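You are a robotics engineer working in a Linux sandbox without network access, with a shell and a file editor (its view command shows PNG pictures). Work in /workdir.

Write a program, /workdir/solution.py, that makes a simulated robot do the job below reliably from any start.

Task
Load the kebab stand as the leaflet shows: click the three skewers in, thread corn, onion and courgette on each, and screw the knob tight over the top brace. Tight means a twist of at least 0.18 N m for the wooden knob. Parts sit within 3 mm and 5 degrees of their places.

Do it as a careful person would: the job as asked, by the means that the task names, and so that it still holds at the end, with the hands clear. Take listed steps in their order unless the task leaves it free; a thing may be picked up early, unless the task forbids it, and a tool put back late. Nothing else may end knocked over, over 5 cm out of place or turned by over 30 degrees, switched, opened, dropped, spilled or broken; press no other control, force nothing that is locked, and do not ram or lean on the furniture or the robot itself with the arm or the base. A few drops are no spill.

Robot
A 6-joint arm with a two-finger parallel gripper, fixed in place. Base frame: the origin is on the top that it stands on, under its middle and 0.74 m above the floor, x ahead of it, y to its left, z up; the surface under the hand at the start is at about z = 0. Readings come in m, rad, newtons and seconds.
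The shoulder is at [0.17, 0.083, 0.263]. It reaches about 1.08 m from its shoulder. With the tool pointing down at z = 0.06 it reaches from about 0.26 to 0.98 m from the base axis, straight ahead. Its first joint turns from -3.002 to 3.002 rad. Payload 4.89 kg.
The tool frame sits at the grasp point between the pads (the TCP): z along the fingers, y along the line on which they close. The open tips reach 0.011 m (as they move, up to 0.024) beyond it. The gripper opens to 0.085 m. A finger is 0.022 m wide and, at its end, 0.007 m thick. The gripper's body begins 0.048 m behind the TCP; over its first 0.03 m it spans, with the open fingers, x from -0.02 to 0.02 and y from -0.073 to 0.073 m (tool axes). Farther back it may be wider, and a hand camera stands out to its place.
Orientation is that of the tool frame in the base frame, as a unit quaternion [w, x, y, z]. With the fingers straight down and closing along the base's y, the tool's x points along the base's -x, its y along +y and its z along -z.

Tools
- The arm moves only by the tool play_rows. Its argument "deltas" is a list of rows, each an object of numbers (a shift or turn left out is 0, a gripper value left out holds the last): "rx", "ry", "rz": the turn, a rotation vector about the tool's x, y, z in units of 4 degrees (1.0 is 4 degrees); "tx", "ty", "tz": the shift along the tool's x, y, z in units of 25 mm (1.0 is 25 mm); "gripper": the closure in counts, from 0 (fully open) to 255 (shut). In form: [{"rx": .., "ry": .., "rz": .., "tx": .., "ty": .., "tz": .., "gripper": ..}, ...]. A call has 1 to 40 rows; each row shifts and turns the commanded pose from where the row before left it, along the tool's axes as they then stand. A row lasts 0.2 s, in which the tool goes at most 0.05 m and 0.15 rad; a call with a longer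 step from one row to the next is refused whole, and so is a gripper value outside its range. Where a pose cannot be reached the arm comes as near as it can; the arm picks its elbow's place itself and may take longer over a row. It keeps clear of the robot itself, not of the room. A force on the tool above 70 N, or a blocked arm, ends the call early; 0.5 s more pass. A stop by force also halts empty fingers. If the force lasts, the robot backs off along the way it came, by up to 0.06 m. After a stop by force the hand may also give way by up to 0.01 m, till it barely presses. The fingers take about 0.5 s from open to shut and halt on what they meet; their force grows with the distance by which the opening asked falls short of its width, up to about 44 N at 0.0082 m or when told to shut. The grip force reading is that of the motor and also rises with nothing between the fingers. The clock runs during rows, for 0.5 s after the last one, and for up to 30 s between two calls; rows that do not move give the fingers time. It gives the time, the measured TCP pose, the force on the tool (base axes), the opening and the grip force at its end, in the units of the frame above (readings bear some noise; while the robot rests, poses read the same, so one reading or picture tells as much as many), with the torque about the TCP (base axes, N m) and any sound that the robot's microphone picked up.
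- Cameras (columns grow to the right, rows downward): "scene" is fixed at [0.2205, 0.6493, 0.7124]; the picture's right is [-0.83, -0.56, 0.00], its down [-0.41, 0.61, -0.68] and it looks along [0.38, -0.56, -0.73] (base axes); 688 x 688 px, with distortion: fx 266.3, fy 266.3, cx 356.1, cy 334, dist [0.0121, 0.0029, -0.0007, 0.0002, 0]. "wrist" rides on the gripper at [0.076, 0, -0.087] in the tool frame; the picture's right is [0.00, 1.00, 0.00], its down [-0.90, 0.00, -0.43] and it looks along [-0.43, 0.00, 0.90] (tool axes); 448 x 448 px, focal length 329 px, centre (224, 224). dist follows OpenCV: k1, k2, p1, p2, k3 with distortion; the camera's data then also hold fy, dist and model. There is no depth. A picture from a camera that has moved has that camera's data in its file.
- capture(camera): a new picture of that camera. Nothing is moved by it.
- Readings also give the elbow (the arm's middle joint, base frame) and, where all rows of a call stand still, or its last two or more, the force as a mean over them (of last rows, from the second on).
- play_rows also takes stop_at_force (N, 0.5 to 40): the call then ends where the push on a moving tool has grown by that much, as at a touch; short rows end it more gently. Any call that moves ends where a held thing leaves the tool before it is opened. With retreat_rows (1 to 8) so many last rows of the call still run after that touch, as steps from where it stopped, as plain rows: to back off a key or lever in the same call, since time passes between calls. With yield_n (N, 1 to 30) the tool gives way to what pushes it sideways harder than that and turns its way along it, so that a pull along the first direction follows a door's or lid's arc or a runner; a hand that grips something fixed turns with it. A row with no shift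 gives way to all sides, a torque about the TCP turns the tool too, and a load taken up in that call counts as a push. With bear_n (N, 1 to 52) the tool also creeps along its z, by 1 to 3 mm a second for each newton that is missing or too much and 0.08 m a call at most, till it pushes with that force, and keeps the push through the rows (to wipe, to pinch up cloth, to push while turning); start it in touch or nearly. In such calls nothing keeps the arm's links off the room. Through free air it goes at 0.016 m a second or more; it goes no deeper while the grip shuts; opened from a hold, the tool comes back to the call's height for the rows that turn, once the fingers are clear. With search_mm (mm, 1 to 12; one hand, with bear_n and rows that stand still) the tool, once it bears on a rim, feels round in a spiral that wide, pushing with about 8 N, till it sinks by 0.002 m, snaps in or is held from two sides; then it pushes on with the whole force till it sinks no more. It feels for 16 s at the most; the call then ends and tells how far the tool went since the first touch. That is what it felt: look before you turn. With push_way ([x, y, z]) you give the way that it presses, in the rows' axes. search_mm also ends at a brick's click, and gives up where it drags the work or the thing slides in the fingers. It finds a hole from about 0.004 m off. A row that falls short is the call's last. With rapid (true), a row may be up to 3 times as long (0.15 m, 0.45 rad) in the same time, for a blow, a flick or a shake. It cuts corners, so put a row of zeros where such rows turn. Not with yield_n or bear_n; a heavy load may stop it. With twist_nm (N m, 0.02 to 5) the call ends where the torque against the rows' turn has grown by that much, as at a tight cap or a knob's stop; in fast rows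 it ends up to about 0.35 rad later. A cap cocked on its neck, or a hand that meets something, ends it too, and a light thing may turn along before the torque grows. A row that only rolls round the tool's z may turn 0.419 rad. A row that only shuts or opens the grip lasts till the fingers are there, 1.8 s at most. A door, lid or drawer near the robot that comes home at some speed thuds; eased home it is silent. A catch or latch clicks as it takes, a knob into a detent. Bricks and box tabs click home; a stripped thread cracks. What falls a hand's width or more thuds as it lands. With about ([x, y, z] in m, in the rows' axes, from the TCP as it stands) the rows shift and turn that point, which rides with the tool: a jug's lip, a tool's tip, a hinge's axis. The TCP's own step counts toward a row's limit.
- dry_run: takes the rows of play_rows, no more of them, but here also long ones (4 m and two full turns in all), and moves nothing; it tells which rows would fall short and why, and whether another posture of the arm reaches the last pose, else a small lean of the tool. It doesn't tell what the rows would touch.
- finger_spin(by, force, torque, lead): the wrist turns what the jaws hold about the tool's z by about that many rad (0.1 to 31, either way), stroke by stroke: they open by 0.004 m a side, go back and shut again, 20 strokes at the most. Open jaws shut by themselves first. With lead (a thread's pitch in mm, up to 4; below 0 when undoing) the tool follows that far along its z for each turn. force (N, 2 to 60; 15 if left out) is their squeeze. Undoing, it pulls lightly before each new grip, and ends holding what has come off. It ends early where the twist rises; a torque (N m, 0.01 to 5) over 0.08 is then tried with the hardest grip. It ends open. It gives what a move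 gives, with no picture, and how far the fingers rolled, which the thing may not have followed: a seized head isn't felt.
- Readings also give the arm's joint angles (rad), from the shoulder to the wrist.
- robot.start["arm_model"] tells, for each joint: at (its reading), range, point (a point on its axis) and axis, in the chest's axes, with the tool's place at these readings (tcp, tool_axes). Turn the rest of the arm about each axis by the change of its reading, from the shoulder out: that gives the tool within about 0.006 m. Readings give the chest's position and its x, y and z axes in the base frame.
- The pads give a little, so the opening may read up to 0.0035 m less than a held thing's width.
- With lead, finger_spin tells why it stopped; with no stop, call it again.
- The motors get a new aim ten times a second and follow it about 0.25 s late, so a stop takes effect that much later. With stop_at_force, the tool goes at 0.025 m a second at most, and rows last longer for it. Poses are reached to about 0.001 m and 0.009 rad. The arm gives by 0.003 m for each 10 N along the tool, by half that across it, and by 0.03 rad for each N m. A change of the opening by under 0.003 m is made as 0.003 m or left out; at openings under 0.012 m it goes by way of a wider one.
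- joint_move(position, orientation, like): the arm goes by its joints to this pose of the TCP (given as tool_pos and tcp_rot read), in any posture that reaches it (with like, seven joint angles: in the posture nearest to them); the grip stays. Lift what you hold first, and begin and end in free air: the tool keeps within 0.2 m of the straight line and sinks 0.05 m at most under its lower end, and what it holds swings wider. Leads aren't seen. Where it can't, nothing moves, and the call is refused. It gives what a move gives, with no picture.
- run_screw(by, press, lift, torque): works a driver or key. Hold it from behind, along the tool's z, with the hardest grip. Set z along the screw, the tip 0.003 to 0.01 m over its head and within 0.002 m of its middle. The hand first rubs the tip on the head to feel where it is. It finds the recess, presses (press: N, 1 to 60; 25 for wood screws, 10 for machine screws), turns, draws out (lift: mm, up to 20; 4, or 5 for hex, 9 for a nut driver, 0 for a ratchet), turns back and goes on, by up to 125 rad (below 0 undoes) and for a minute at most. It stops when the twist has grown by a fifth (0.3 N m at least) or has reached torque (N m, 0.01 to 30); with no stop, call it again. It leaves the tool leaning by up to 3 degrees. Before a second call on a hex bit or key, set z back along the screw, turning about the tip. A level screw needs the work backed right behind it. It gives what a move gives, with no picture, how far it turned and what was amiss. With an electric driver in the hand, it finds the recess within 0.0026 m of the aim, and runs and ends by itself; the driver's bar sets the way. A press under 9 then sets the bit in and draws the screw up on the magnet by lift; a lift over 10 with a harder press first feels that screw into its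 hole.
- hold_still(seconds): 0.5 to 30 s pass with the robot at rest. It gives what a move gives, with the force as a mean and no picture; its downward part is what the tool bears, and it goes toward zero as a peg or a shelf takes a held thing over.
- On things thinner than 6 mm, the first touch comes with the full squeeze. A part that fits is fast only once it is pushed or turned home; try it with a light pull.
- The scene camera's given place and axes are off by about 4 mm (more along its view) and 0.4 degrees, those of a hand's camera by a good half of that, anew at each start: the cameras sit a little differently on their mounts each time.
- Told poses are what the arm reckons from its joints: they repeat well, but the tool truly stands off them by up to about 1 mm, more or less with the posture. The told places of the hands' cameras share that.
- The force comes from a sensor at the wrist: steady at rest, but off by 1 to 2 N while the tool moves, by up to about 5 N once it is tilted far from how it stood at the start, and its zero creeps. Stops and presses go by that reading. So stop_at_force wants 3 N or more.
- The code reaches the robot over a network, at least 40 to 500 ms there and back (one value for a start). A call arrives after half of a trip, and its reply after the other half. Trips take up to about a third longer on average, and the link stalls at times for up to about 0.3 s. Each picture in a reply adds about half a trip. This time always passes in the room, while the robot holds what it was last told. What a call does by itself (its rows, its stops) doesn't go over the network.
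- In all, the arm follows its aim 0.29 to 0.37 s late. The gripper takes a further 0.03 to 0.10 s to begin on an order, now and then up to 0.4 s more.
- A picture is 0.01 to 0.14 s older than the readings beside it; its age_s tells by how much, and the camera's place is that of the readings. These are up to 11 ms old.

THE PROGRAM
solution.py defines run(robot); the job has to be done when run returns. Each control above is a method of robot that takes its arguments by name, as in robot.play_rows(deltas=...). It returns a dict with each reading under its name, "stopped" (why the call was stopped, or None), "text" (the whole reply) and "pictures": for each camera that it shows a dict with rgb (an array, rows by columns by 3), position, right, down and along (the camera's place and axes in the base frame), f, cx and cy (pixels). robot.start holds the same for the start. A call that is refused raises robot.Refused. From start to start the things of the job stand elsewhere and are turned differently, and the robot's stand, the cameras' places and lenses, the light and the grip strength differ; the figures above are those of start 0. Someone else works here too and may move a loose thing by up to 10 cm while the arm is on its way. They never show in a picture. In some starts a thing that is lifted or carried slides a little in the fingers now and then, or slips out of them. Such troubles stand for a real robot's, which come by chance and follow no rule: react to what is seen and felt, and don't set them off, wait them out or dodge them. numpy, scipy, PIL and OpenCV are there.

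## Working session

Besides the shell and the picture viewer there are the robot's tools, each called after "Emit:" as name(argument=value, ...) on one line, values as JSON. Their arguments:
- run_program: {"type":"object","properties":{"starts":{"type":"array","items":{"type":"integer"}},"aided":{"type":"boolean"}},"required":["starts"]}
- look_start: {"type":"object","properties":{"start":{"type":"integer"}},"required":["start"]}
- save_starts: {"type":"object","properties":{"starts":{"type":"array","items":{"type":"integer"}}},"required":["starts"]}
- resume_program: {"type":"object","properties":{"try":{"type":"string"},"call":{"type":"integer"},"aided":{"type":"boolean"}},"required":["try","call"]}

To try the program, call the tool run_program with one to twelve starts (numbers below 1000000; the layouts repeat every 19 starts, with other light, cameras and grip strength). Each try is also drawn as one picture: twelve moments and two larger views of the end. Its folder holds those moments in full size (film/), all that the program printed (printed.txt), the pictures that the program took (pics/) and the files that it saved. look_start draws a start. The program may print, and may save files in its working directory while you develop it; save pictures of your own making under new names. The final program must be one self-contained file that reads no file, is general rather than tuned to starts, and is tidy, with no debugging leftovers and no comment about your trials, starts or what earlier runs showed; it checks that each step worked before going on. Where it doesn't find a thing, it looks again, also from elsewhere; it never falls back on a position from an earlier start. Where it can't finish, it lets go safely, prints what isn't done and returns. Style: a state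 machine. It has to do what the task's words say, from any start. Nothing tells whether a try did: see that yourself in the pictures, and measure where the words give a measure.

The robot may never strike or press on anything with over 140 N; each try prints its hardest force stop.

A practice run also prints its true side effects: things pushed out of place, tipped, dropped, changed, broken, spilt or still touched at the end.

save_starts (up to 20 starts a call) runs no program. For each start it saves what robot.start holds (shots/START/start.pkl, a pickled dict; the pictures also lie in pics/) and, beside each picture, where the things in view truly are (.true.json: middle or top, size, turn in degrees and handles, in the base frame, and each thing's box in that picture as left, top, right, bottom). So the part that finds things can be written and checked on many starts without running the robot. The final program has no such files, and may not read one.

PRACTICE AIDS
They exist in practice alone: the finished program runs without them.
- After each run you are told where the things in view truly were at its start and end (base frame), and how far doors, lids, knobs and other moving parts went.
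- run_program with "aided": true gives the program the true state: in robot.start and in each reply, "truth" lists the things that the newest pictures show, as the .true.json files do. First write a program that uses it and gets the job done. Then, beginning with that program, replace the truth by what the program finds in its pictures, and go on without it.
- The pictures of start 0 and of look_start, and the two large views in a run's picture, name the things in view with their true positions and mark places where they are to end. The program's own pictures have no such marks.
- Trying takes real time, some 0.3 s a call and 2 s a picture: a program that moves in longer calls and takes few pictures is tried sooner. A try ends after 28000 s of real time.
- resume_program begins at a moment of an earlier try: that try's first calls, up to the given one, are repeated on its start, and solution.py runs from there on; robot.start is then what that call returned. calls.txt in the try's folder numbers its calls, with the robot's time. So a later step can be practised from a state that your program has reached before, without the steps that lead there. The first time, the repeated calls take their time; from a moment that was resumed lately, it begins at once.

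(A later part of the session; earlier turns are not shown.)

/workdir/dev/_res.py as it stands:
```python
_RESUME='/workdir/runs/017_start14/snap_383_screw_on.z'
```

```bash
cd /workdir && ls && wc -l src/* && cat dev/build.sh dev/res.sh && cat dev/tail.py
```

```text
dev
pics
runs
shots
solution.py
src
start0
   24 src/a_head.py
   51 src/b_geom.py
  201 src/c_arm.py
  166 src/d_view.py
  156 src/e_fit.py
  261 src/f_kit.py
   95 src/f_lost.py
  171 src/g_room.py
  651 src/h_job.py
 1776 total
#!/bin/bash
cd /workdir; python3 - "$@" <<'PY'
import glob,sys
parts=[open(f).read().strip('\n') for f in sorted(glob.glob('src/[a-z]_*.py'))]
s='\n\n\n'.join(parts)+'\n'
if sys.argv[1:]!=['final']:
    s+=open('dev/tail.py').read()
    for f in sys.argv[1:]: s+=open(f).read()
else: s=''.join(l for l in s.splitlines(True) if '_say(' not in l)
open('solution.py','w').write(s); compile(s,'solution.py','exec')
PY
#!/bin/bash
# res.sh run call_state [extra]
cd /workdir; f=$(ls /workdir/runs/$1/snap_$2*.z | head -1); echo "_RESUME='$f'" > dev/_res.py; echo $f; shift; shift; dev/build.sh dev/_res.py "$@"

# ---- development logging (not part of the final program)
import pickle as _pk, time as _tm, traceback as _tb
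_LOG=[]; _J=[None]; _S=['']
def _say(*a): print(*a,file=_F,flush=True)
def _truth_of(part):
    K=part.kind; nm={'skewer':'steel skewer','knob':'wooden knob'}.get(K.name,K.name); c=part.pose.point([0,0,0.0455 if K is SKEWER else -K.depth/2])
    T=[t for d in _LOG[-3:] for t in d['truth'] or [] if t['name']==nm][::-1]
    if not T: return '%s at %s tilt %.0f'%(nm,c.round(3).tolist(),np.degrees(part.pose.tilt))
    t=min(T,key=lambda t:norm(t['centre']-c)); return '%s at %s d=%s tilt %.0f/%d'%(nm,t['centre'],np.round(1e3*(c-t['centre']),1).tolist(),np.degrees(part.pose.tilt),t['tilt'])
class _Proxy:
    def __init__(s,r): s._r=r; s.start=r.start; s.Refused=r.Refused; s.n=0; s.moved=0
    def __getattr__(s,k):
        f=getattr(s._r,k)
        def g(**kw):
            j=_J[0]
            if s.moved: _F.write('      err %s\n'%np.round(1e3*(j.arm.position-j.arm.p),1).tolist()) if norm(j.arm.position-j.arm.p)>0.0008 else 0
            s.moved=k not in('capture','dry_run')
            r=f(**kw); s.n+=1
            if k=='capture':
                a=j.arm; w=j.world
                _LOG.append(dict(n=s.n,tag=_S[0],pic=dict(r['pictures']['wrist']),p=a.position,R=a.axes,gap=a.gap,truth=r.get('truth'),mount=w.mount.copy(),bias=w.bias.copy(),
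                   held=w.held and (w.held.kind.name,w.held.pose.origin,w.held.pose.axes),stand=w.stand and (w.stand.pose.origin,w.stand.pose.axes,[(k.name,p) for k,p in w.stand.loads])))
                x=''
                if w.held and r.get('truth'):
                    nm={'skewer':'steel skewer','knob':'wooden knob'}.get(w.held.kind.name,w.held.kind.name); K=w.held.kind
                    c=w.carried().point([0,0,0.0455 if K is SKEWER else -K.depth/2]); T=[t for t in r['truth'] if t['name']==nm]
                    if T:
                        t=min(T,key=lambda t:norm(t['centre']-c)); x='HELD %s d=%s dtilt=%.0f'%(nm,np.round(1e3*(t['centre']-c),1).tolist(),t['tilt']-np.degrees(w.carried().tilt))
                _say('  #%d pic %d'%(s.n,len(_LOG)-1),x)
            elif k=='dry_run':
                if 'fall short' in r['text']: _say('  #%d dry: %s'%(s.n,r['text'][:170].replace('\n',' ')))
            else:
                _say('  #%d %s n=%d %s t=%.0f p=%s F=%s T=%s gap=%.4f/%.0f %s %s'%(s.n,k[:5],len(kw.get('deltas',[])),{a:b for a,b in kw.items() if a not in('deltas','position','orientation','like')} or '',r['t'],r['tool_pos'],np.round(r['ft_force'],1).tolist(),np.round(r['ft_torque'],2).tolist(),r['finger_gap'],r['finger_force'],r.get('heard') or '',(r['stopped'] or '').replace('the force on the tool changed by as much as was asked','FORCE')[:110].split('; the commanded')[0]))
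                for ln in r['text'].splitlines():
                    if re.search('short|reach|felt|rolled|stroke',ln): _say('     >',ln[:300])
            return r
        return g
import io as _io, zlib as _zl
def _snap(j,name):
    G={id(v):k for k,v in globals().items() if isinstance(v,(type,Kind)) or callable(v) and getattr(v,'__module__',None)==run.__module__}
    class P(_pk.Pickler):
        def persistent_id(s,o):
            if isinstance(o,_Proxy): return '_proxy'
            return G.get(id(o))
    b=_io.BytesIO(); keep=j.sightings; j.sightings=[]
    P(b).dump((name,j)); j.sightings=keep
    open('snap_%d_%s.z'%(j.arm.robot.n,name),'wb').write(_zl.compress(b.getvalue(),1))
def _unsnap(f,proxy):
    class U(_pk.Unpickler):
        def persistent_load(s,k): return proxy if k=='_proxy' else globals()[k]
    return U(_io.BytesIO(_zl.decompress(open(f,'rb').read()))).load()
def _wrap(name):
    f=getattr(Job,name)
    def g(self):
        _S[0]=name; _say(name.upper(),'cpu=%.0f'%_tm.process_time(),self.part and (self.part.kind.name,self.part.pose.origin.round(4).tolist(),round(np.degrees(self.part.pose.tilt),1)))
        if name in('choose','examine','carry','click_in','thread_on','seat_brace','screw_on','tighten','verify','recover','finish'): _snap(self,name)
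        try: return f(self)
        except Setback as e: _say('  SETBACK',e); raise
    setattr(Job,name,g)
for _s in State:
    if _s is not State.DONE: _wrap(_s.name.lower())
def run(robot):
    global _F
    _F=open('log.txt','w'); px=_Proxy(robot); first=State.SURVEY
    if '_RESUME' in globals():
        name,j=_unsnap(_RESUME,px); first=State[name.upper()]; px.n=int(_RESUME.split('snap_')[1].split('_')[0]); _J[0]=j
        px.start=dict(px.start,pictures=_pk.load(open('/workdir/shots/0/start.pkl','rb'))['pictures'])
        for a,b in((j,Job(px)),(j.world,World(j.arm))):
            for k,v in b.__dict__.items(): a.__dict__.setdefault(k,v)
    else: j=_J[0]=Job(px)
    try:
        if '_prepare' in globals(): _prepare(j)
        else: j.run(first)
    except Exception: print(_tb.format_exc()[-1500:])
    _say('END cpu=%.0f'%_tm.process_time(),'mount',j.world.mount.round(4),j.world.bias.round(4))
    w=j.world; print('loads',w.stand and len(w.stand.loads))
    _pk.dump(dict(log=_LOG,room=w.room.surface(),parts=[(p.kind.name,p.pose.origin) for p in w.parts],table=w.room.table,seen=w.room.seen),open('data.pkl','wb'))
```

```bash
cd /workdir && cat src/h_job.py
```

```text
# ---------------------------------------------------------------- what is where

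SURVEY_HEIGHT = 0.37
PALM_ON_TIP = SKEWER.seat + ROD - 0.048     # TCP height at which a seated skewer meets the palm
AMPLE_TWIST = 0.31          # N m; the leaflet asks for 0.18
PATIENCE = 14               # setbacks in a row before giving up
LOW_LEANS = deg([-62, 30])  # how far the hand can lean close to the table
HOVER = 0.065               # the last look at a part is taken from this far above the grasp


class World:
    """The robot's picture of the table, kept up to date with the hand camera."""

    def __init__(self, arm):
        self.arm = arm
        self.room = Room(View(arm.robot.start["pictures"]["scene"]), arm.kin.pivot)
        self.mount, self.bias = np.zeros(6), np.zeros(3)
        self.camera_places = []     # as stated, from the TCP, each with the tool's axes
        self.parts = []         # loose on the table
        self.doubted = []       # strays that a close look did not bear out
        self.rack = []          # the spots of the skewer rack's holes
        self.stand = None
        self.held = None        # the part in the hand, with its pose in the tool frame

    def pilot(self, without=None):
        """A pilot that knows of everything on the table but one thing."""
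        points = [thing.surface() for thing in (self.room, self.stand, *self.parts)
                  if thing and thing is not without]
        points += [surface(Pose(spot), [(0.024 * UP, 0.028, 0.0)]) for spot in self.rack]
        return Pilot(self.arm, np.vstack(points), self.held)

    def outward(self, point):
        return bearing(point - self.arm.kin.pivot)

    def carried(self):
        """Where the held part is now."""
        return self.held.pose.carried_by(self.arm.position, self.arm.axes)

    def capture(self):
        picture = self.arm.robot.capture(camera="wrist")["pictures"]["wrist"]
        self.camera_places.append((picture["position"] - self.arm.position, self.arm.axes))
        return View(picture, self.mount, self.bias).without(
            self.arm.position + corners(box) @ self.arm.axes.T for box in finger_boxes(self.arm.gap))

    def calibrate(self, views):
        """Fit the camera's mounting to views of the empty stand from several sides, after taking
        out the share of its stated place that does not turn with the tool."""
        places, axes = zip(*self.camera_places)
        terms = np.vstack([np.hstack([R, np.eye(3)[:, :2]]) for R in axes])
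        self.bias = np.r_[np.linalg.lstsq(terms, np.ravel(places), rcond=None)[0][3:], 0]
        for view in views:
            view.bias = self.bias
        fit = fit_circles(views, self.stand.pose, self.stand.circles(), [0.01, 0.01, 0, 0, 0, 0.1],
                          (0.008, 0.003, 0.0015), self.mount)
        if fit.support[1:].mean() < 0.8:
            raise Setback("the pictures of the stand disagree")
        self.mount, self.stand.pose = fit.mount, fit.pose

    def look(self, poses):
        self.pilot().go(poses)
        return self.capture()

    def note_parts(self, view, centre, half):
        """Bring the list of loose parts up to date round a point; returns those seen."""
        self.room.carve(view)
        view = view.without(self.stand.columns() if self.stand else ())
        found = find_parts(view, Chart(at_height(centre, 0.027), half, 0.0015))

        def outdated(part):
            colour, clear = view.sample(rings(part.pose.origin, [0.008, 0.012], 12))
            return ((is_table(colour) & clear).mean() > 0.9
                    or any(flat_distance(part.pose.origin, new.pose.origin) < 0.025 for new in found))

        self.parts = [part for part in self.parts if not outdated(part)] + found
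        for part in found:
            self.room.exempt(part.pose.origin, 0.075 if part.kind is BRACE else 0.04)
            if part.kind is SKEWER:
                spot = at_height(part.pose.origin, 0)
                self.rack = [old for old in self.rack if norm(old - spot) > 0.025] + [spot]
        return found

    def spot_stray(self, view, centre, half, kind, but=None):
        """Look round a point for a part that has fallen, past all that is known but one thing.
        Returns the picture with these things left out, and the part's pose or None."""
        known = [part.surface() for part in self.parts + self.doubted if part is not but]
        view = view.without(known + self.stand.columns())
        return view, find_stray(view, Chart(at_height(centre, 0.02), half, 0.0015), kind)

    def note_stand(self, view, centre, half):
        """Measure the stand where it was, or else search round a point; true if it is seen."""
        stand = self.stand or Stand(Pose(np.zeros(3)))
        pose = ((self.stand and fit_stand(view, stand, stand.pose))
                or find_stand(view, stand, centre, half))
        if pose:
            self.stand, stand.pose = stand, pose
            self.room.exempt(pose.origin, TRAY_RADIUS + 0.02)
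        return bool(pose)

    def lacks(self, kinds):
        have = [part.kind for part in self.parts]
        return any(have.count(kind) < kinds.count(kind) for kind in kinds)

    def sweep(self, todo, height, swerve, lost=None):
        """Look over the table, outwards from what is known, until the stand, the parts to do and
        what is round them have been seen. A part of the `lost` kind may lie in any way."""
        room, arm = self.room, self.arm
        reach = flat_distance(room.ground, arm.kin.pivot)
        unseen = room.table & (reach > 0.2) & (reach < 1.05)
        for _ in range(30):
            if self.stand:
                unseen &= flat_distance(room.ground, self.stand.pose.origin) < 0.7
            known = [thing.pose.origin for thing in (self.stand, *self.parts) if thing]
            wanted = unseen
            if self.stand and not self.lacks(todo):
                wanted = unseen & ~room.seen & (flat_distance(room.ground[:, :, None], known).min(-1) < 0.15)
            gain = room.chart.ring_mean(wanted, 0, height / 2) * (reach > 0.28) * room.table
            if gain.max() < 0.03:
                return
            gain *= np.exp(-flat_distance(room.ground, arm.p) / 0.8
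                           - flat_distance(room.ground, np.mean(known or [room.middle], 0)) / 0.4)
            target = room.ground[np.unravel_index(gain.argmax(), gain.shape)]
            unseen &= flat_distance(room.ground, target) > 0.1
            try:
                view = self.look(viewpoints(target, self.outward(target) + swerve, height, deg(16)))
            except NoWay:
                unseen &= flat_distance(room.ground, target) > height / 2
                continue
            self.note_stand(view, target, 0.33)
            self.note_parts(view, target, 0.33)
            if self.stand and lost and lost.shades and self.lacks([lost] * todo.count(lost)):
                _, pose = self.spot_stray(view, target, 0.3, lost)
                self.parts += [Part(lost, pose, stray=True)] if pose else []
            unseen &= ~view.without(self.stand.columns() if self.stand else ()).covers(room.ground)

    def past_load(self, view):
        """A picture without what the held part covers."""
        return view.without(surface(self.carried(), [cylinder])
                            for cylinder in (self.held.kind.body if self.held else ()))

    def watch_stand(self, heading):
        """Look down on the stand and measure it; returns the picture."""
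        hang = -(self.held.surface() @ TOOL_DOWN)[:, 2].min() if self.held else 0.025
        for swerve, lift in ((0, 0), (0.6, 0.1), (-0.6, 0.15), (0, 0)):
            before = at_height(self.stand.pose.origin, 0.05)
            view = self.look(viewpoints(before, heading + swerve, POST_TOP + 0.03 + hang + lift, deg(8)))
            if (self.note_stand(self.past_load(view), before, 0.25)
                    and flat_distance(self.stand.pose.origin, before) < 0.03):
                return view
        raise Setback("the stand is not to be seen")

    def confirm_stand(self):
        """Before the hand lets go: is the stand still under it?"""
        fit = fit_circles([self.past_load(self.capture())], self.stand.pose, self.stand.circles(),
                          [0.003, 0.003, 0, 0, 0, 0.03])
        _say("confirm", fit.support.round(2), (fit.pose.origin - self.stand.pose.origin).round(4))
        if fit.support[0] < 0.4 or norm(fit.pose.origin - self.stand.pose.origin) > 0.005:
            raise Setback("the stand has moved")


# ---------------------------------------------------------------- the job

State = enum.Enum("State", "SURVEY CALIBRATE CHOOSE LOCATE APPROACH EXAMINE GRASP SET_DOWN CARRY "
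                           "CLICK_IN THREAD_ON SEAT_BRACE SCREW_ON TIGHTEN VERIFY RECOVER GIVE_UP "
                           "FINISH DONE")


def heading_of(R):
    return bearing(R[:, 1]) - np.pi / 2


def pinch(kind, pose, heading, lean):
    """The tool pose that grips a part across its axis, leaning so far from that axis."""
    R = attitude(heading, lean, pose.axis)
    return pose.point((kind.grip - 0.012 + 0.008 * abs(np.sin(lean))) * UP) - 0.012 * R[:, 2], R


def ways_down(kind, lean):
    """How a part gripped with this lean can be put on the table: (cost, the tool's lean).
    Standing is best; a skewer can only lie."""
    ways = [(4, wrap(lean + side)) for side in deg([-90, 90])] + [(0, lean)] * (kind is not SKEWER)
    return [(cost + 15 * abs(goal - np.clip(goal, *LOW_LEANS)), np.clip(goal, *LOW_LEANS))
            for cost, goal in ways]


class Job:
    """The state machine: each state is the method of its name and returns the next state."""

    def __init__(self, robot):
        self.arm = Arm(robot)
        self.world = World(self.arm)
        self.calibrated = False
        self.surveys = 0
        self.setbacks = 0           # since the last part went on
        self.failed = None          # the state of the last setback
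        self.misses = 0             # of the place on the stand, with the present grip
        self.part = None            # the one being fetched
        self.sightings = []         # of that part: (picture, pose)
        self.grasp_pose = None
        self.fumbles = []           # grasp poses that failed since the last part went on
        self.place = None           # on the stand
        self.twist = 0.0            # to which the knob was tightened

    def run(self, state=State.SURVEY):
        while state is not State.DONE:
            try:
                state = getattr(self, state.name.lower())()
            except Setback as why:
                print(f"{state.name.lower()}: {why}")
                self.setbacks += 1
                self.failed = state
                state = State.RECOVER if self.setbacks < PATIENCE else State.GIVE_UP

    def still_to_load(self):
        done = len(self.world.stand.loads) if self.world.stand else 0
        return [kind for kind in LEAFLET_ORDER for _ in range(kind.count)][done:]

    def survey(self):
        """Find the stand and the parts, and see what is round them."""
        arm, world = self.arm, self.world
        todo = self.still_to_load()

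        arm.line(world.pilot().over(arm.p, arm.R, max(arm.p[2], SURVEY_HEIGHT)))
        arm.settle()
        world.sweep(todo, SURVEY_HEIGHT - 0.045 * (-self.surveys % 3), (0, 0, 1.5, -1.5)[self.surveys % 4],
                    lost=todo[0] if self.surveys else None)
        self.surveys += 1
        if not world.stand or todo[0] not in [part.kind for part in world.parts]:
            world.doubted.clear()
            raise Setback(f"no {todo[0].name if world.stand else 'stand'} was found")
        return State.CHOOSE

    def calibrate(self):
        """Find how the camera really sits on the hand, from all sides of the empty stand."""
        world, stand = self.world, self.world.stand
        views = []
        for swerve, height in ((0, SURVEY_HEIGHT), (-115, 0.215), (0, 0.215), (115, 0.215)):
            centre = at_height(stand.pose.origin, SOCKET_TOP)
            views.append(world.look(viewpoints(centre, world.outward(centre) + deg(swerve), height)))
            if not world.note_stand(views[-1], centre, 0.25):
                raise Setback("the stand is not where it was")
        world.calibrate(views)
        self.calibrated = True
        return State.CHOOSE

    def choose(self):
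        """Take up the leaflet's next step."""
        world, todo = self.world, self.still_to_load()
        if not todo:
            return State.FINISH
        parts = [part for part in world.parts if part.kind is todo[0]]
        if not parts or not world.stand:
            return State.SURVEY
        if not self.calibrated:
            return State.CALIBRATE
        strays = [part for part in parts if part.stray]
        if strays:
            self.part = strays[-1]
            return State.EXAMINE
        self.part = min(parts, key=lambda part: next(self.grasps(part), [np.inf])[0])
        return State.LOCATE

    def rank_grasps(self, part, options, way_up):
        def fumbled(p, R):
            return sum(norm(p - q) < 0.02 and np.trace(R.T @ S) > 2.8 for q, S in self.fumbles)

        options = [(cost + 3 * fumbled(p, R), p, R) for cost, p, R in options]
        return self.world.pilot(without=part).rank(options, part.kind.width + 0.018, HOVER * way_up)

    def grasps(self, part):
        """Ways to grip a part that stands, best first: (cost, p, R)."""
        outward = self.world.outward(part.pose.origin)
        options = [(abs(lean) / deg(25) + 0.5 * (lean != 0) + 0.1 * abs(wrap(heading - outward)),
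                    *pinch(part.kind, part.pose, heading, lean))
                   for heading, lean in itertools.product(HEADINGS, LEANS)]
        return self.rank_grasps(part, options, part.pose.axis)

    def stray_grasps(self, part):
        """Ways to grip a fallen part; best are those that let the hand bring it upright."""
        kind, options = part.kind, []
        floor = lowest_point(kind, part.pose.origin, part.pose.axis)
        fingers = np.vstack([corners(box) for box in finger_boxes(kind.width)])
        overturned = part.pose.changed(np.r_[-kind.depth * UP, np.pi, 0, 0])
        for pose, heading, lean in itertools.product([part.pose] + [overturned] * (kind in SLICES),
                                                     HEADINGS, deg(np.arange(-180, 180, 10))):
            p, R = pinch(kind, pose, bearing(pose.axis) + heading, lean)
            slope = np.arccos(np.clip(-R[2, 2], -1, 1))
            if slope < deg(67) and abs(R[2, 1]) < 0.5:
                lift = max(0, floor + 0.002 - (p + fingers @ R.T)[:, 2].min())
                cost = (5 * (abs(lean) > deg(61)) + 1.5 * (lean < deg(-5)) if kind is SKEWER
                        else min(ways_down(kind, lean))[0])
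                cost += 0.7 * slope ** 2 + 0.5 * min(lean ** 2, 1) + lift / 0.015 + 3 * abs(R[2, 1])
                options.append((cost, p + lift * UP, R))
        return self.rank_grasps(part, options, UP)
< truncated lines 294-336 >
...t self.sight_part(world.capture()):
                return self.think_again()
            if len(self.sightings) < 2:
                return State.LOCATE
            pose = measure_part(*zip(*self.sightings), kind)
            if not pose or pose.origin[2] > kind.top + 0.02:
                return self.think_again()
            self.part.pose = pose
            change = swing(pose.axis) @ swing(planned.axis).T
            self.grasp_pose = pose.origin + change @ (p - planned.origin), change @ R
            if (norm(pose.origin - planned.origin) < 0.012 and norm(pose.axis - planned.axis) < deg(4)
                    and arm.can_follow([self.grasp_pose])):
                return State.GRASP
        raise Setback(f"the {kind.name} does not keep still")

    def examine(self):
        """Measure a fallen part from three sides, and bring the hand over it."""
        world, part, kind = self.world, self.part, self.part.kind
        self.arm.jaws(kind.width + 0.018)
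        centre, sightings = np.mean(part.surface(), 0), []
        for swerve in deg([0, -115, 115]) + 0.5 * np.sin(self.setbacks):
            view = world.look(viewpoints(centre, world.outward(centre) + swerve, 0.17, deg(17)))
            world.note_stand(view, centre, 0.2)
            view, pose = world.spot_stray(view, centre, 0.11, kind, but=part)
            if pose:
                sightings.append((view, pose))
                centre = np.mean(surface(pose, kind.body), 0)
        pose = measure_stray(*zip(*sightings), kind) if len(sightings) > 1 else None
        if not pose:
            world.parts.remove(part)
            world.doubted.append(part)
            raise Setback(f"a close look did not show the {kind.name}")
        part.pose, part.stray = pose, True
        _say("stray", _truth_of(part))
        self.grasp_pose = world.pilot().reach(self.stray_grasps(part), HOVER * UP)
        return State.GRASP

    def grasp(self):
        """Feel down to the part, grip it and lift it."""
        arm, world, part = self.arm, self.world, self.part
        kind, way_up = part.kind, UP if part.stray else part.pose.axis
        p, R = self.grasp_pose
        self.fumbles.append((p, R))
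        arm.line(p + (0.060 if kind is SKEWER else 0.045) * way_up, R)
        if arm.feel(p, 7):
            if norm(arm.position - p) > 0.01:
                raise Setback(f"the fingers met something on the way to the {kind.name}")
            arm.line(arm.p + 0.003 * way_up)
        arm.jaws(kind.width - (0.006 if kind in SLICES else 0.009))
        if not arm.holds(kind.width):
            raise Setback(f"the fingers closed to {arm.gap:.4f} m on the {kind.name}")
        self.fumbles.pop()
        pose = part.pose.seen_from(arm.position, arm.axes)
        if kind in SLICES and pose.axis[2] > 0:
            pose = pose.changed(np.r_[-kind.depth * UP, np.pi, 0, 0])
        pose.origin[1] = 0
        world.held = Part(kind, pose, part.stray)
        world.parts.remove(part)
        self.misses = 0
        arm.line(arm.p + 0.04 * way_up, step=0.012)
        if kind is SKEWER:
            return State.CARRY if abs(self.lean()) < deg(65) else State.SET_DOWN
        return State.SET_DOWN if part.stray or kind is KNOB and abs(self.lean()) > deg(3) else State.CARRY

    def lean(self):
        """How far the hand leans from the axis of the part that it holds."""
        axis = self.world.held.pose.axis
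        return np.arctan2(-axis[0], -axis[2])

    def tool_pose(self, pose):
        """Where the tool has to be for the held part to have this pose."""
        held = self.world.held.pose
        R = pose.axes @ held.axes.T
        return pose.origin - R @ held.origin, R

    def lower(self, z, force, step=0.005):
        """Feel the held part down to a height; returns by how much it stays above it."""
        arm = self.arm
        origin = self.world.held.pose.carried_by(arm.p, arm.R).origin
        arm.feel(arm.p + (z - origin[2]) * UP, force, step)
        return self.world.carried().origin[2] - z

    def insert(self, z, slack, step):
        """Feel the held part down to within `slack` of a height. When it has missed before,
        feel round for the hole as well."""
        arm, world = self.arm, self.world
        short = self.lower(z, 12, step)
        if short > slack and self.misses:
            arm.call("play_rows", deltas=[{}], bear_n=8, search_mm=5, push_way=(-UP @ arm.R).tolist())
            arm.lose_track()
            short = world.carried().origin[2] - z
        if short > slack:
            self.misses += 1
            raise Setback(f"the {world.held.kind.name} did not go into its place")
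        if abs(self.lean()) < deg(20):
            world.confirm_stand()

    def release(self, kind=None):
        """Open the fingers and lift them clear."""
        arm, world = self.arm, self.world
        arm.jaws((kind or world.held.kind).width + 0.014)
        world.held = None
        arm.line(world.pilot().over(arm.p, arm.R, arm.p[2] + 0.08), step=0.025)

    def set_down(self):
        """Put the held part on a free spot in easy reach, to be gripped afresh."""
        arm, world, held = self.arm, self.world, self.world.held
        kind, room, pilot = held.kind, world.room, world.pilot()
        free = ndimage.binary_erosion(room.bare & room.table, iterations=6)
        reach = flat_distance(room.ground, arm.kin.pivot)
        spots = room.ground[free & (reach > 0.38) & (reach < 0.82)]
        if not len(spots):
            raise Setback("no free spot is known")
        space = np.minimum(KDTree(pilot.obstacles[:, :2]).query(spots[:, :2])[0], 0.1)
        chance = 0.005 * self.setbacks * np.random.default_rng(self.setbacks).random(len(spots))
        spot = spots[np.argmax(space + chance - 0.05 * flat_distance(spots, arm.p))]
        options = []
        for (cost, lean), heading in itertools.product(ways_down(kind, self.lean()), HEADINGS):
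            R = attitude(heading, lean)
            rise = -lowest_point(kind, R @ held.pose.origin, R @ held.pose.axis)
            options.append((cost + norm(rotvec(arm.R.T @ R)) / 5, spot + rise * UP, R))
        p, R = pilot.reach(pilot.rank(options, kind.width + 0.014, HOVER * UP), 0.025 * UP)
        arm.feel(p - 0.006 * UP, 4, 0.003)
        pose = held.pose.carried_by(p, R)
        lying = pose.tilt > deg(30)
        self.part = Part(kind, pose if lying else Pose(at_height(pose.origin, kind.top)), lying)
        world.parts.append(self.part)
        self.release()
        return State.EXAMINE if lying else State.LOCATE

    def placings(self):
        """Ways to hold the part over a place that is ready for it, best first: (cost, p, R)."""
        world, stand, kind = self.world, self.world.stand, self.world.held.kind
        yaws = np.arange(3) * 2 * np.pi / 3 if kind is BRACE else HEADINGS
        seat = stand.seat(kind, self.place)
        inward = bearing(stand.pose.origin - seat.origin)
        options = []
        for yaw in yaws:
            p, R = self.tool_pose(seat.changed(np.r_[0, 0, 0, yaw * UP]))
            cost = 0.1 * abs(self.arm.kin.frame(p, R)[3])
            if self.place is not None:
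                cost += 0.2 * abs(wrap(heading_of(R) - inward))
            options.append((cost, p + (self.lowest(kind) - kind.seat) * UP, R))
        return world.pilot().rank(options, kind.width + 0.014, 0.08 * UP)

    def carry(self):
        """Bring the part over its place, measuring the stand on the way."""
        arm, world, stand = self.arm, self.world, self.world.stand
        kind = world.held.kind
        self.place = None
        if kind.count == 3:
            self.place = next(k for k in range(3) if (kind, k) not in stand.loads)
        _, _, R = next(self.placings(), (0, 0, arm.R))
        view = world.watch_stand(heading_of(R))
        self.check_grip(view)
        rise = POST_TOP + 0.012 + kind.depth - self.lowest(kind)
        world.pilot().reach(self.placings(), rise * UP)
        return {SKEWER: State.CLICK_IN, BRACE: State.SEAT_BRACE,
                KNOB: State.SCREW_ON}.get(kind, State.THREAD_ON)

    def lowest(self, kind):
        """How far down the hand can bring a part before a skewer's point meets the palm."""
        return max(kind.seat, PALM_ON_TIP + 0.005 - kind.grip) if kind in SLICES else kind.seat

    def check_grip(self, view):
        """Allow for the part having slid in the fingers."""
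        arm, world = self.arm, self.world
        if not arm.holds(world.held.kind.width):
            raise Setback(f"the {world.held.kind.name} has slipped out")
        expected = world.carried()
        seen = fit_held(view, world.held.kind, expected)
        if seen and (expected.origin - seen.origin) @ expected.axis > 0.002:
            _say("slid", (expected.origin - seen.origin).round(4))
            world.held.pose = seen.seen_from(arm.position, arm.axes)

    def click_in(self):
        """Put the peg into its socket, and press on the skewer's point with the palm."""
        arm, world = self.arm, self.world
        arm.line(arm.p + (SOCKET_TOP + PEG + 0.012 - world.carried().origin[2]) * UP)
        self.insert(SKEWER.seat - 0.003, 0.011, 0.003)
        if abs(self.lean()) > deg(3):
            self.grip_upright()
        arm.sounds.clear()
        for depth in np.arange(0.014, 0.032, 0.003):
            stopped = arm.follow(arm.straight(at_height(arm.p, PALM_ON_TIP - depth), arm.R, 0.004))
            if stopped or arm.heard("snap", "click") or arm.force[2] > 55:
                break
        arm.follow(arm.straight(at_height(arm.p, PALM_ON_TIP), arm.R, 0.01))
        if not arm.heard("snap", "click"):
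            raise Setback("the skewer did not click in")
        self.release()
        return State.VERIFY

    def grip_upright(self):
        """Let the skewer stand in its socket, and take it again from straight above."""
        arm, world = self.arm, self.world
        rod = Pose(at_height(world.stand.seat(SKEWER, self.place).origin, world.carried().origin[2]))
        p, R = pinch(SKEWER, rod, heading_of(arm.R), 0)
        self.release()
        arm.jaws(0.028)
        world.pilot().reach([(0, p, R)], 0.08 * UP)
        arm.feel(p + 0.002 * UP, 7)
        arm.jaws(0)
        if not arm.holds(SKEWER.width):
            raise Setback("the skewer did not stay in its socket")
        world.held = Part(SKEWER, rod.seen_from(arm.position, arm.axes))

    def thread_on(self):
        """Lower the slice over the skewer as far as the palm allows, and let it slide home."""
        kind = self.world.held.kind
        lowest = self.lowest(kind) + 0.001
        self.insert(lowest, SKEWER.seat + ROD + kind.depth - 0.016 - lowest, 0.005)
        self.release()
        return State.VERIFY

    def seat_brace(self):
        """Lower the hub over the post, and the three eyes over the skewers."""
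        self.insert(BRACE.seat - 0.003, 0.011, 0.003)
        self.release()
        return State.VERIFY

    def screw_on(self):
        """Set the knob on the post and spin it down until it meets the brace."""
        arm, world = self.arm, self.world
        if not 0.002 < self.lower(KNOB.seat, 5, 0.003) < 0.012:
            raise Setback("the knob did not come to rest on the post")
        world.confirm_stand()
        world.held, rolled = None, 0.0
        while rolled < 60:
            stopped = arm.call("finger_spin", by=24, force=20, torque=0.07, lead=1.25)
            arm.lose_track()
            rolled += arm.reading["fingers rolled"]
            if stopped:
                return State.TIGHTEN
        raise Setback("the knob turns without taking the thread")

    def tighten(self):
        """Turn the knob on with the hardest grip, pressing down so that the stand stays put."""
        arm, world = self.arm, self.world
        arm.line(at_height(arm.p, KNOB.seat + KNOB.grip), arm.R @ turn(-arm.roll * UP))
        slack, twists = arm.twist(), [0.0]
        arm.jaws(0)
        arm.line(arm.p - 0.004 * UP)
        while twists[-1] < AMPLE_TWIST and len(twists) - np.argmax(twists) < 5 and len(twists) < 24:
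            arm.line(arm.p, arm.R @ turn(deg(7) * UP))
            twists.append(arm.twist() - slack)
        _say("twists", np.round(twists, 2).tolist())
        arm.line(arm.p + 0.004 * UP)
        self.release(KNOB)
        self.twist = np.sort(twists)[-2:].mean()
        return State.VERIFY

    def verify(self):
        """Look whether the part sits where it should."""
        world, stand, kind = self.world, self.world.stand, self.part.kind
        stand.loads.append((kind, self.place))
        for swerve in (0, 1.0, -1.0):
            try:
                view = world.watch_stand(heading_of(self.arm.R) + swerve)
            except Setback:
                break
            rise = height_over_seat(view, kind, stand.seat(kind, self.place))
            _say("rise", rise)
            if rise is not None and (rise < 0.004 or kind in (CORN, ONION)):
                self.setbacks = 0
                self.fumbles.clear()
                return State.CHOOSE
        stand.loads.pop()
        raise Setback(f"the {kind.name} does not sit in its place")

    def back_out(self):
        """Lift the hand clear, opening it unless it holds a part."""
        arm, world = self.arm, self.world
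        if world.held and not arm.holds(world.held.kind.width):
            world.held = None
        if not world.held:
            arm.jaws(min(arm.gap + 0.016, 0.085) if arm.gap > 0.01 else 0.03)
        arm.lose_track()
        hang = -(world.held.surface() @ arm.R.T)[:, 2].min() if world.held else 0.025
        arm.line(world.pilot().over(arm.p, arm.R, max(arm.p[2], POST_TOP + 0.02 + hang)), step=0.02)
        arm.settle()

    def recover(self):
        """Go on with the part if it is still in the hand; look for it at once if it fell."""
        held = self.world.held
        self.back_out()
        if not held:
            return State.CHOOSE
        if not self.world.held:
            return State.VERIFY if self.failed in (State.THREAD_ON, State.SEAT_BRACE) else State.SURVEY
        return State.SET_DOWN if self.misses > 1 or self.failed is State.SET_DOWN else State.CARRY

    def give_up(self):
        """Put down whatever is held, and tell what is left."""
        for _ in range(3):
            try:
                self.back_out()
                if self.world.held:
                    self.set_down()
                break
            except Setback as why:
                print(f"giving up: {why}")
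                self.setbacks += 1
        print("Not done:", ", ".join(kind.name for kind in self.still_to_load()) or "moving clear")
        return State.DONE

    def finish(self):
        """Take the hand well clear."""
        arm = self.arm
        arm.line(self.world.pilot().over(arm.p, arm.R, SURVEY_HEIGHT))
        print(f"The stand is loaded; the knob was tightened to {self.twist:.2f} N m.")
        return State.DONE


def run(robot):
    Job(robot).run()
```

```bash
cd /workdir && sed -n 290,340p src/h_job.py; cat src/a_head.py src/b_geom.py src/c_arm.py
```

```text
                        else min(ways_down(kind, lean))[0])
                cost += 0.7 * slope ** 2 + 0.5 * min(lean ** 2, 1) + lift / 0.015 + 3 * abs(R[2, 1])
                options.append((cost, p + lift * UP, R))
        return self.rank_grasps(part, options, UP)

    def sight_part(self, view):
        """Find the wanted part in a picture, wherever it has got to."""
        old = self.part
        found = [part for part in self.world.note_parts(view, old.pose.origin, 0.15)
                 if part.kind is old.kind]
        if not found:
            return False
        self.part = min(found, key=lambda part: flat_distance(part.pose.origin, old.pose.origin))
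        if flat_distance(self.part.pose.origin, old.pose.origin) > 0.015:
            self.sightings = []
        self.sightings.append((view, self.part.pose))
        return True

    def locate(self):
        """Look down on the part, and from elsewhere if it does not show."""
        world, centre = self.world, self.part.pose.origin
        _, _, R = next(self.grasps(self.part), (0, 0, attitude(world.outward(centre))))
        self.sightings = []
        for swerve, height, side in ((0, 0.20, 0.05), (0.8, 0.28, -0.06), (-0.8, 0.28, 0.06)):
            if self.sight_part(world.look(viewpoints(centre, heading_of(R) + swerve, height, deg(5), side))):
                return State.APPROACH
            if self.part not in world.parts:
                break
        return self.think_again()

    def think_again(self):
        """The part does not show as expected: it has gone, or else it no longer stands."""
        if self.part in self.world.parts and self.part.kind.shades:
            return State.EXAMINE
        self.world.parts = [part for part in self.world.parts if part is not self.part]
        raise Setback(f"the {self.part.kind.name} is not where it was")

    def approach(self):
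        """Hover over the part in line with the grasp, and measure it from there."""
        arm, world, kind = self.arm, self.world, self.part.kind
        arm.jaws(kind.width + 0.018)
        if len(self.sightings) < 2:
            self.part.pose = Pose(self.part.pose.origin, turn(self.part.pose.yaw * UP))
        for _ in range(4):
            planned = self.part.pose
            p, R = world.pilot().reach(self.grasps(self.part), HOVER * planned.axis)
            if not self.sight_part(world.capture()):
                return self.think_again()
            if len(self.sightings) < 2:
                return State.LOCATE
            pose = measure_part(*zip(*self.sightings), kind)
"""Load the vegetable kebab stand: skewers, corn, onion, courgette, top brace, knob.

The parts are found with the hand camera, each is looked at again just before it is
gripped, and the stand is measured again just before a part goes on. Lengths are in
metres, angles in radians, forces in newtons.
"""
import copy
import enum
import heapq
import itertools
import re
from dataclasses import dataclass, field, replace

import cv2
import numpy as np
from scipy import ndimage
from scipy.optimize import least_squares
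from scipy.spatial import KDTree
from scipy.spatial.transform import Rotation

UP = np.array([0.0, 0.0, 1.0])
TOOL_DOWN = np.diag([-1.0, 1.0, -1.0])
deg = np.radians


# ---------------------------------------------------------------- geometry

def turn(rotvec):
    return Rotation.from_rotvec(np.array(rotvec, float)).as_matrix()


def rotvec(matrix):
    return Rotation.from_matrix(matrix).as_rotvec()


def norm(v):
    return np.linalg.norm(v, axis=-1)


def unit(v):
    return np.asarray(v, float) / (norm(v)[..., None] + 1e-12)


def wrap(angle, period=2 * np.pi):
    return (angle + period / 2) % period - period / 2


def level(angle):
    """Level unit vector(s) with this bearing."""
    return np.stack([np.cos(angle), np.sin(angle), np.zeros_like(angle)], -1)


def bearing(v):
    return np.arctan2(v[1], v[0])


def at_height(p, z):
    return np.array([p[0], p[1], z])


def flat_distance(a, b):
    return norm(np.asarray(a)[..., :2] - np.asarray(b)[..., :2])


def swing(axis):
    """The shortest rotation that takes the vertical to this axis."""
    normal = np.cross(UP, axis)
    return turn(normal / max(norm(normal), 1e-9) * np.arctan2(norm(normal), axis[2]))


def attitude(heading, lean=0.0, axis=UP):
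    """Tool axes for fingers that point down `axis`, with the camera looking towards
    `heading`; `lean` swings the finger tips that way, about the closing line."""
    return swing(axis) @ turn([0, 0, heading]) @ turn([0, -lean, 0]) @ TOOL_DOWN


# ---------------------------------------------------------------- the arm

class Setback(Exception):
    """A step did not work out; the state machine decides what to try next."""


class NoWay(Setback):
    """No clear path was found, and the arm has not moved."""


class Kinematics:
    """Closed-form posture of the arm (elbow up), from the robot's own description."""

    def __init__(self, start):
        model = start["arm_model"]
        points, axes = np.array(model["point"]), np.array(model["axis"])
        self.pivot = np.array(start["chest position"]) + points[0]
        side = axes[1]

        def in_plane(v):
            return norm(v - (v @ side) * side)

        self.upper = in_plane(points[3] - points[1])
        self.fore = in_plane(points[4] - points[3])
        self.offset = (points[5] - points[0]) @ side
        self.wrist = (points[6] - points[5]) @ np.cross(side, -axes[6])
        self.hand = (np.array(model["tcp"]) - points[5]) @ axes[6]
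        self.bend_range = model["range"][3]
        self.roll_limit = model["range"][6][1]

    def frame(self, p, R):
        """The wrist's centre, the first joint's angle and the last joint's."""
        centre = p - self.hand * R[:, 2]
        out = centre - self.pivot
        pan = bearing(out) - np.arcsin(min(1.0, self.offset / norm(out[:2])))
        back = unit(np.cross(level(pan + np.pi / 2), R[:, 2]))
        return centre, pan, back, np.arctan2(R[:, 0] @ np.cross(R[:, 2], back), R[:, 0] @ back)

    def links(self, p, R):
        """Points along the wrist and the forearm, or None for a pose out of reach."""
        centre, pan, back, roll = self.frame(p, R)
        knuckle = centre + abs(self.wrist) * back
        end = knuckle - self.offset * level(pan + np.pi / 2)
        span = norm(end - self.pivot)
        bend = np.arccos(np.clip((span ** 2 - self.upper ** 2 - self.fore ** 2)
                                 / (2 * self.upper * self.fore), -1, 1))
        if (not self.bend_range[0] + 0.28 < bend < self.bend_range[1] - 0.03
                or abs(roll) > self.roll_limit - 0.12 or (end - self.pivot) @ level(pan) < 0.06):
            return None
        along = (end - self.pivot) / span
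        rise = np.arcsin(self.fore * np.sin(bend) / span)
        elbow = self.pivot + turn(-rise * level(pan + np.pi / 2)) @ along * self.upper
        return np.vstack([np.linspace(centre, knuckle, 3), np.linspace(knuckle, end, 4),
                          np.linspace(end, elbow, 10)])


class Arm:
    """Moves the tool and keeps track of the commanded pose (p, R)."""

    def __init__(self, robot):
        self.robot = robot
        self.kin = Kinematics(robot.start)
        self.reading = robot.start
        self.sounds = []
        self.p, self.R = self.position, self.axes

    @property
    def position(self):
        return np.array(self.reading["tool_pos"], float)

    @property
    def axes(self):
        return Rotation.from_quat(np.roll(self.reading["tcp_rot"], -1)).as_matrix()

    @property
    def force(self):
        return np.array(self.reading.get("mean force", self.reading["ft_force"]), float)

    @property
    def gap(self):
        return self.reading["finger_gap"]

    @property
    def roll(self):
        return self.kin.frame(self.p, self.R)[3]

    def call(self, control, **arguments):
        try:
            self.reading = getattr(self.robot, control)(**arguments)
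        except self.robot.Refused as why:
            raise Setback(f"{control} was refused: {why}") from why
        if self.reading.get("heard"):
            self.sounds.append(str(self.reading["heard"]))
        return self.reading["stopped"]

    def heard(self, *words):
        return any(word in sound for sound in self.sounds for word in words)

    def lose_track(self):
        """After a call that steers by itself, the measured pose stands in for the commanded."""
        self.p, self.R = self.position, self.axes

    def settle(self):
        """In free air: take out the drift that relative moves have left."""
        quaternion = np.roll(Rotation.from_matrix(self.R).as_quat(), 1)
        self.call("joint_move", position=self.p.tolist(), orientation=quaternion.tolist(),
                  like=list(self.reading["joint angles"]))

    def rows(self, path):
        rows, p, R = [], self.p, self.R
        for q, S in path:
            step = np.r_[R.T @ (q - p) / 0.025, rotvec(R.T @ S) / deg(4)]
            rows.append(dict(zip(("tx", "ty", "tz", "rx", "ry", "rz"), step.tolist())))
            p, R = q, S
        return rows

    def straight(self, p, R, step, start=None):
        p0, R0 = start or (self.p, self.R)
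        spin = rotvec(R0.T @ R)
        n = int(np.ceil(max(norm(p - p0) / step, norm(spin) / 0.14) - 1e-4))
        return [(p0 + (p - p0) * s, R0 @ turn(spin * s)) for s in np.arange(1, n + 1) / n]

    def around(self, p, R, start=None, step=0.04, spin=0.14):
        """A path that circles the first joint and never rolls the wrist through its stop."""
        def coordinates(p, R):
            centre, pan, _, roll = self.kin.frame(p, R)
            out = centre - self.kin.pivot
            tilt = turn([0, 0, -pan]) @ R @ turn([0, 0, -roll]) @ TOOL_DOWN
            return np.r_[pan, roll, turn([0, 0, -pan]) @ out, rotvec(tilt)]

        def pose(c):
            pan = turn([0, 0, c[0]])
            R = pan @ turn(c[5:]) @ TOOL_DOWN @ turn([0, 0, c[1]])
            return self.kin.pivot + pan @ c[2:5] + self.kin.hand * R[:, 2], R

        first = start or (self.p, self.R)
        a, b = coordinates(*first), coordinates(p, R)
        for n in itertools.count(max(1, int(norm(p - first[0]) / step))):
            path = [pose(a + (b - a) * s) for s in np.arange(1, n + 1) / n]
            if all(norm(v[0] - u[0]) <= step and norm(rotvec(u[1].T @ v[1])) <= spin
                   for u, v in zip([first] + path, path)):
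                return path

    def follow(self, path, rest=0, **options):
        """Play a path; returns why it stopped, if it did."""
        while path:
            part, path = path[:38], path[38:]
            origin = self.p
            stopped = self.call("play_rows", deltas=self.rows(part) + [{}] * (0 if path else rest),
                                **options)
            self.p, self.R = part[-1]
            if not stopped and re.search("out of reach|short by", self.reading["text"]):
                self.lose_track()
                raise Setback("a pose was out of reach")
            if stopped and "as was asked" in stopped and norm(self.p - origin) > 1e-6:
                way = unit(self.p - origin)
                self.p = origin + way * ((self.position - origin) @ way)
            elif stopped:
                self.lose_track()
            if stopped:
                return stopped
        return None

    def move(self, path, rest=0):
        """Follow a path through free air."""
        stopped = self.follow(path, rest)
        if stopped or norm(self.position - self.p) > 0.01:
            self.lose_track()
            raise Setback(f"a move did not arrive: {stopped or 'it fell short'}")

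    def line(self, p, R=None, step=0.04, rest=0):
        self.move(self.straight(p, self.R if R is None else R, step), rest)

    def feel(self, p, force, step=0.005):
        """Go towards p until the push has grown by `force`; true at a touch."""
        return bool(self.follow(self.straight(p, self.R, step), stop_at_force=force))

    def can_follow(self, path):
        thinned = path[::-int(np.ceil(len(path) / 40))][::-1]
        try:
            return "fall short" not in self.robot.dry_run(deltas=self.rows(thinned))["text"]
        except self.robot.Refused:
            return False

    def holds(self, width):
        """Do the fingers squeeze something about this wide?"""
        return self.reading["finger_force"] > 5 and max(width - 0.006, 0.001) < self.gap < width + 0.003

    def twist(self):
        """The steady torque against a turn about the tool's z."""
        readings = []
        for _ in range(3):
            self.call("hold_still", seconds=0.5)
            readings.append(-self.axes[:, 2] @ self.reading["ft_torque"])
        return np.mean(readings)

    def jaws(self, opening):
        counts = int(np.clip(round(255 * (1 - opening / 0.085)), 0, 255))
        self.call("play_rows", deltas=[{"gripper": counts}])
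```

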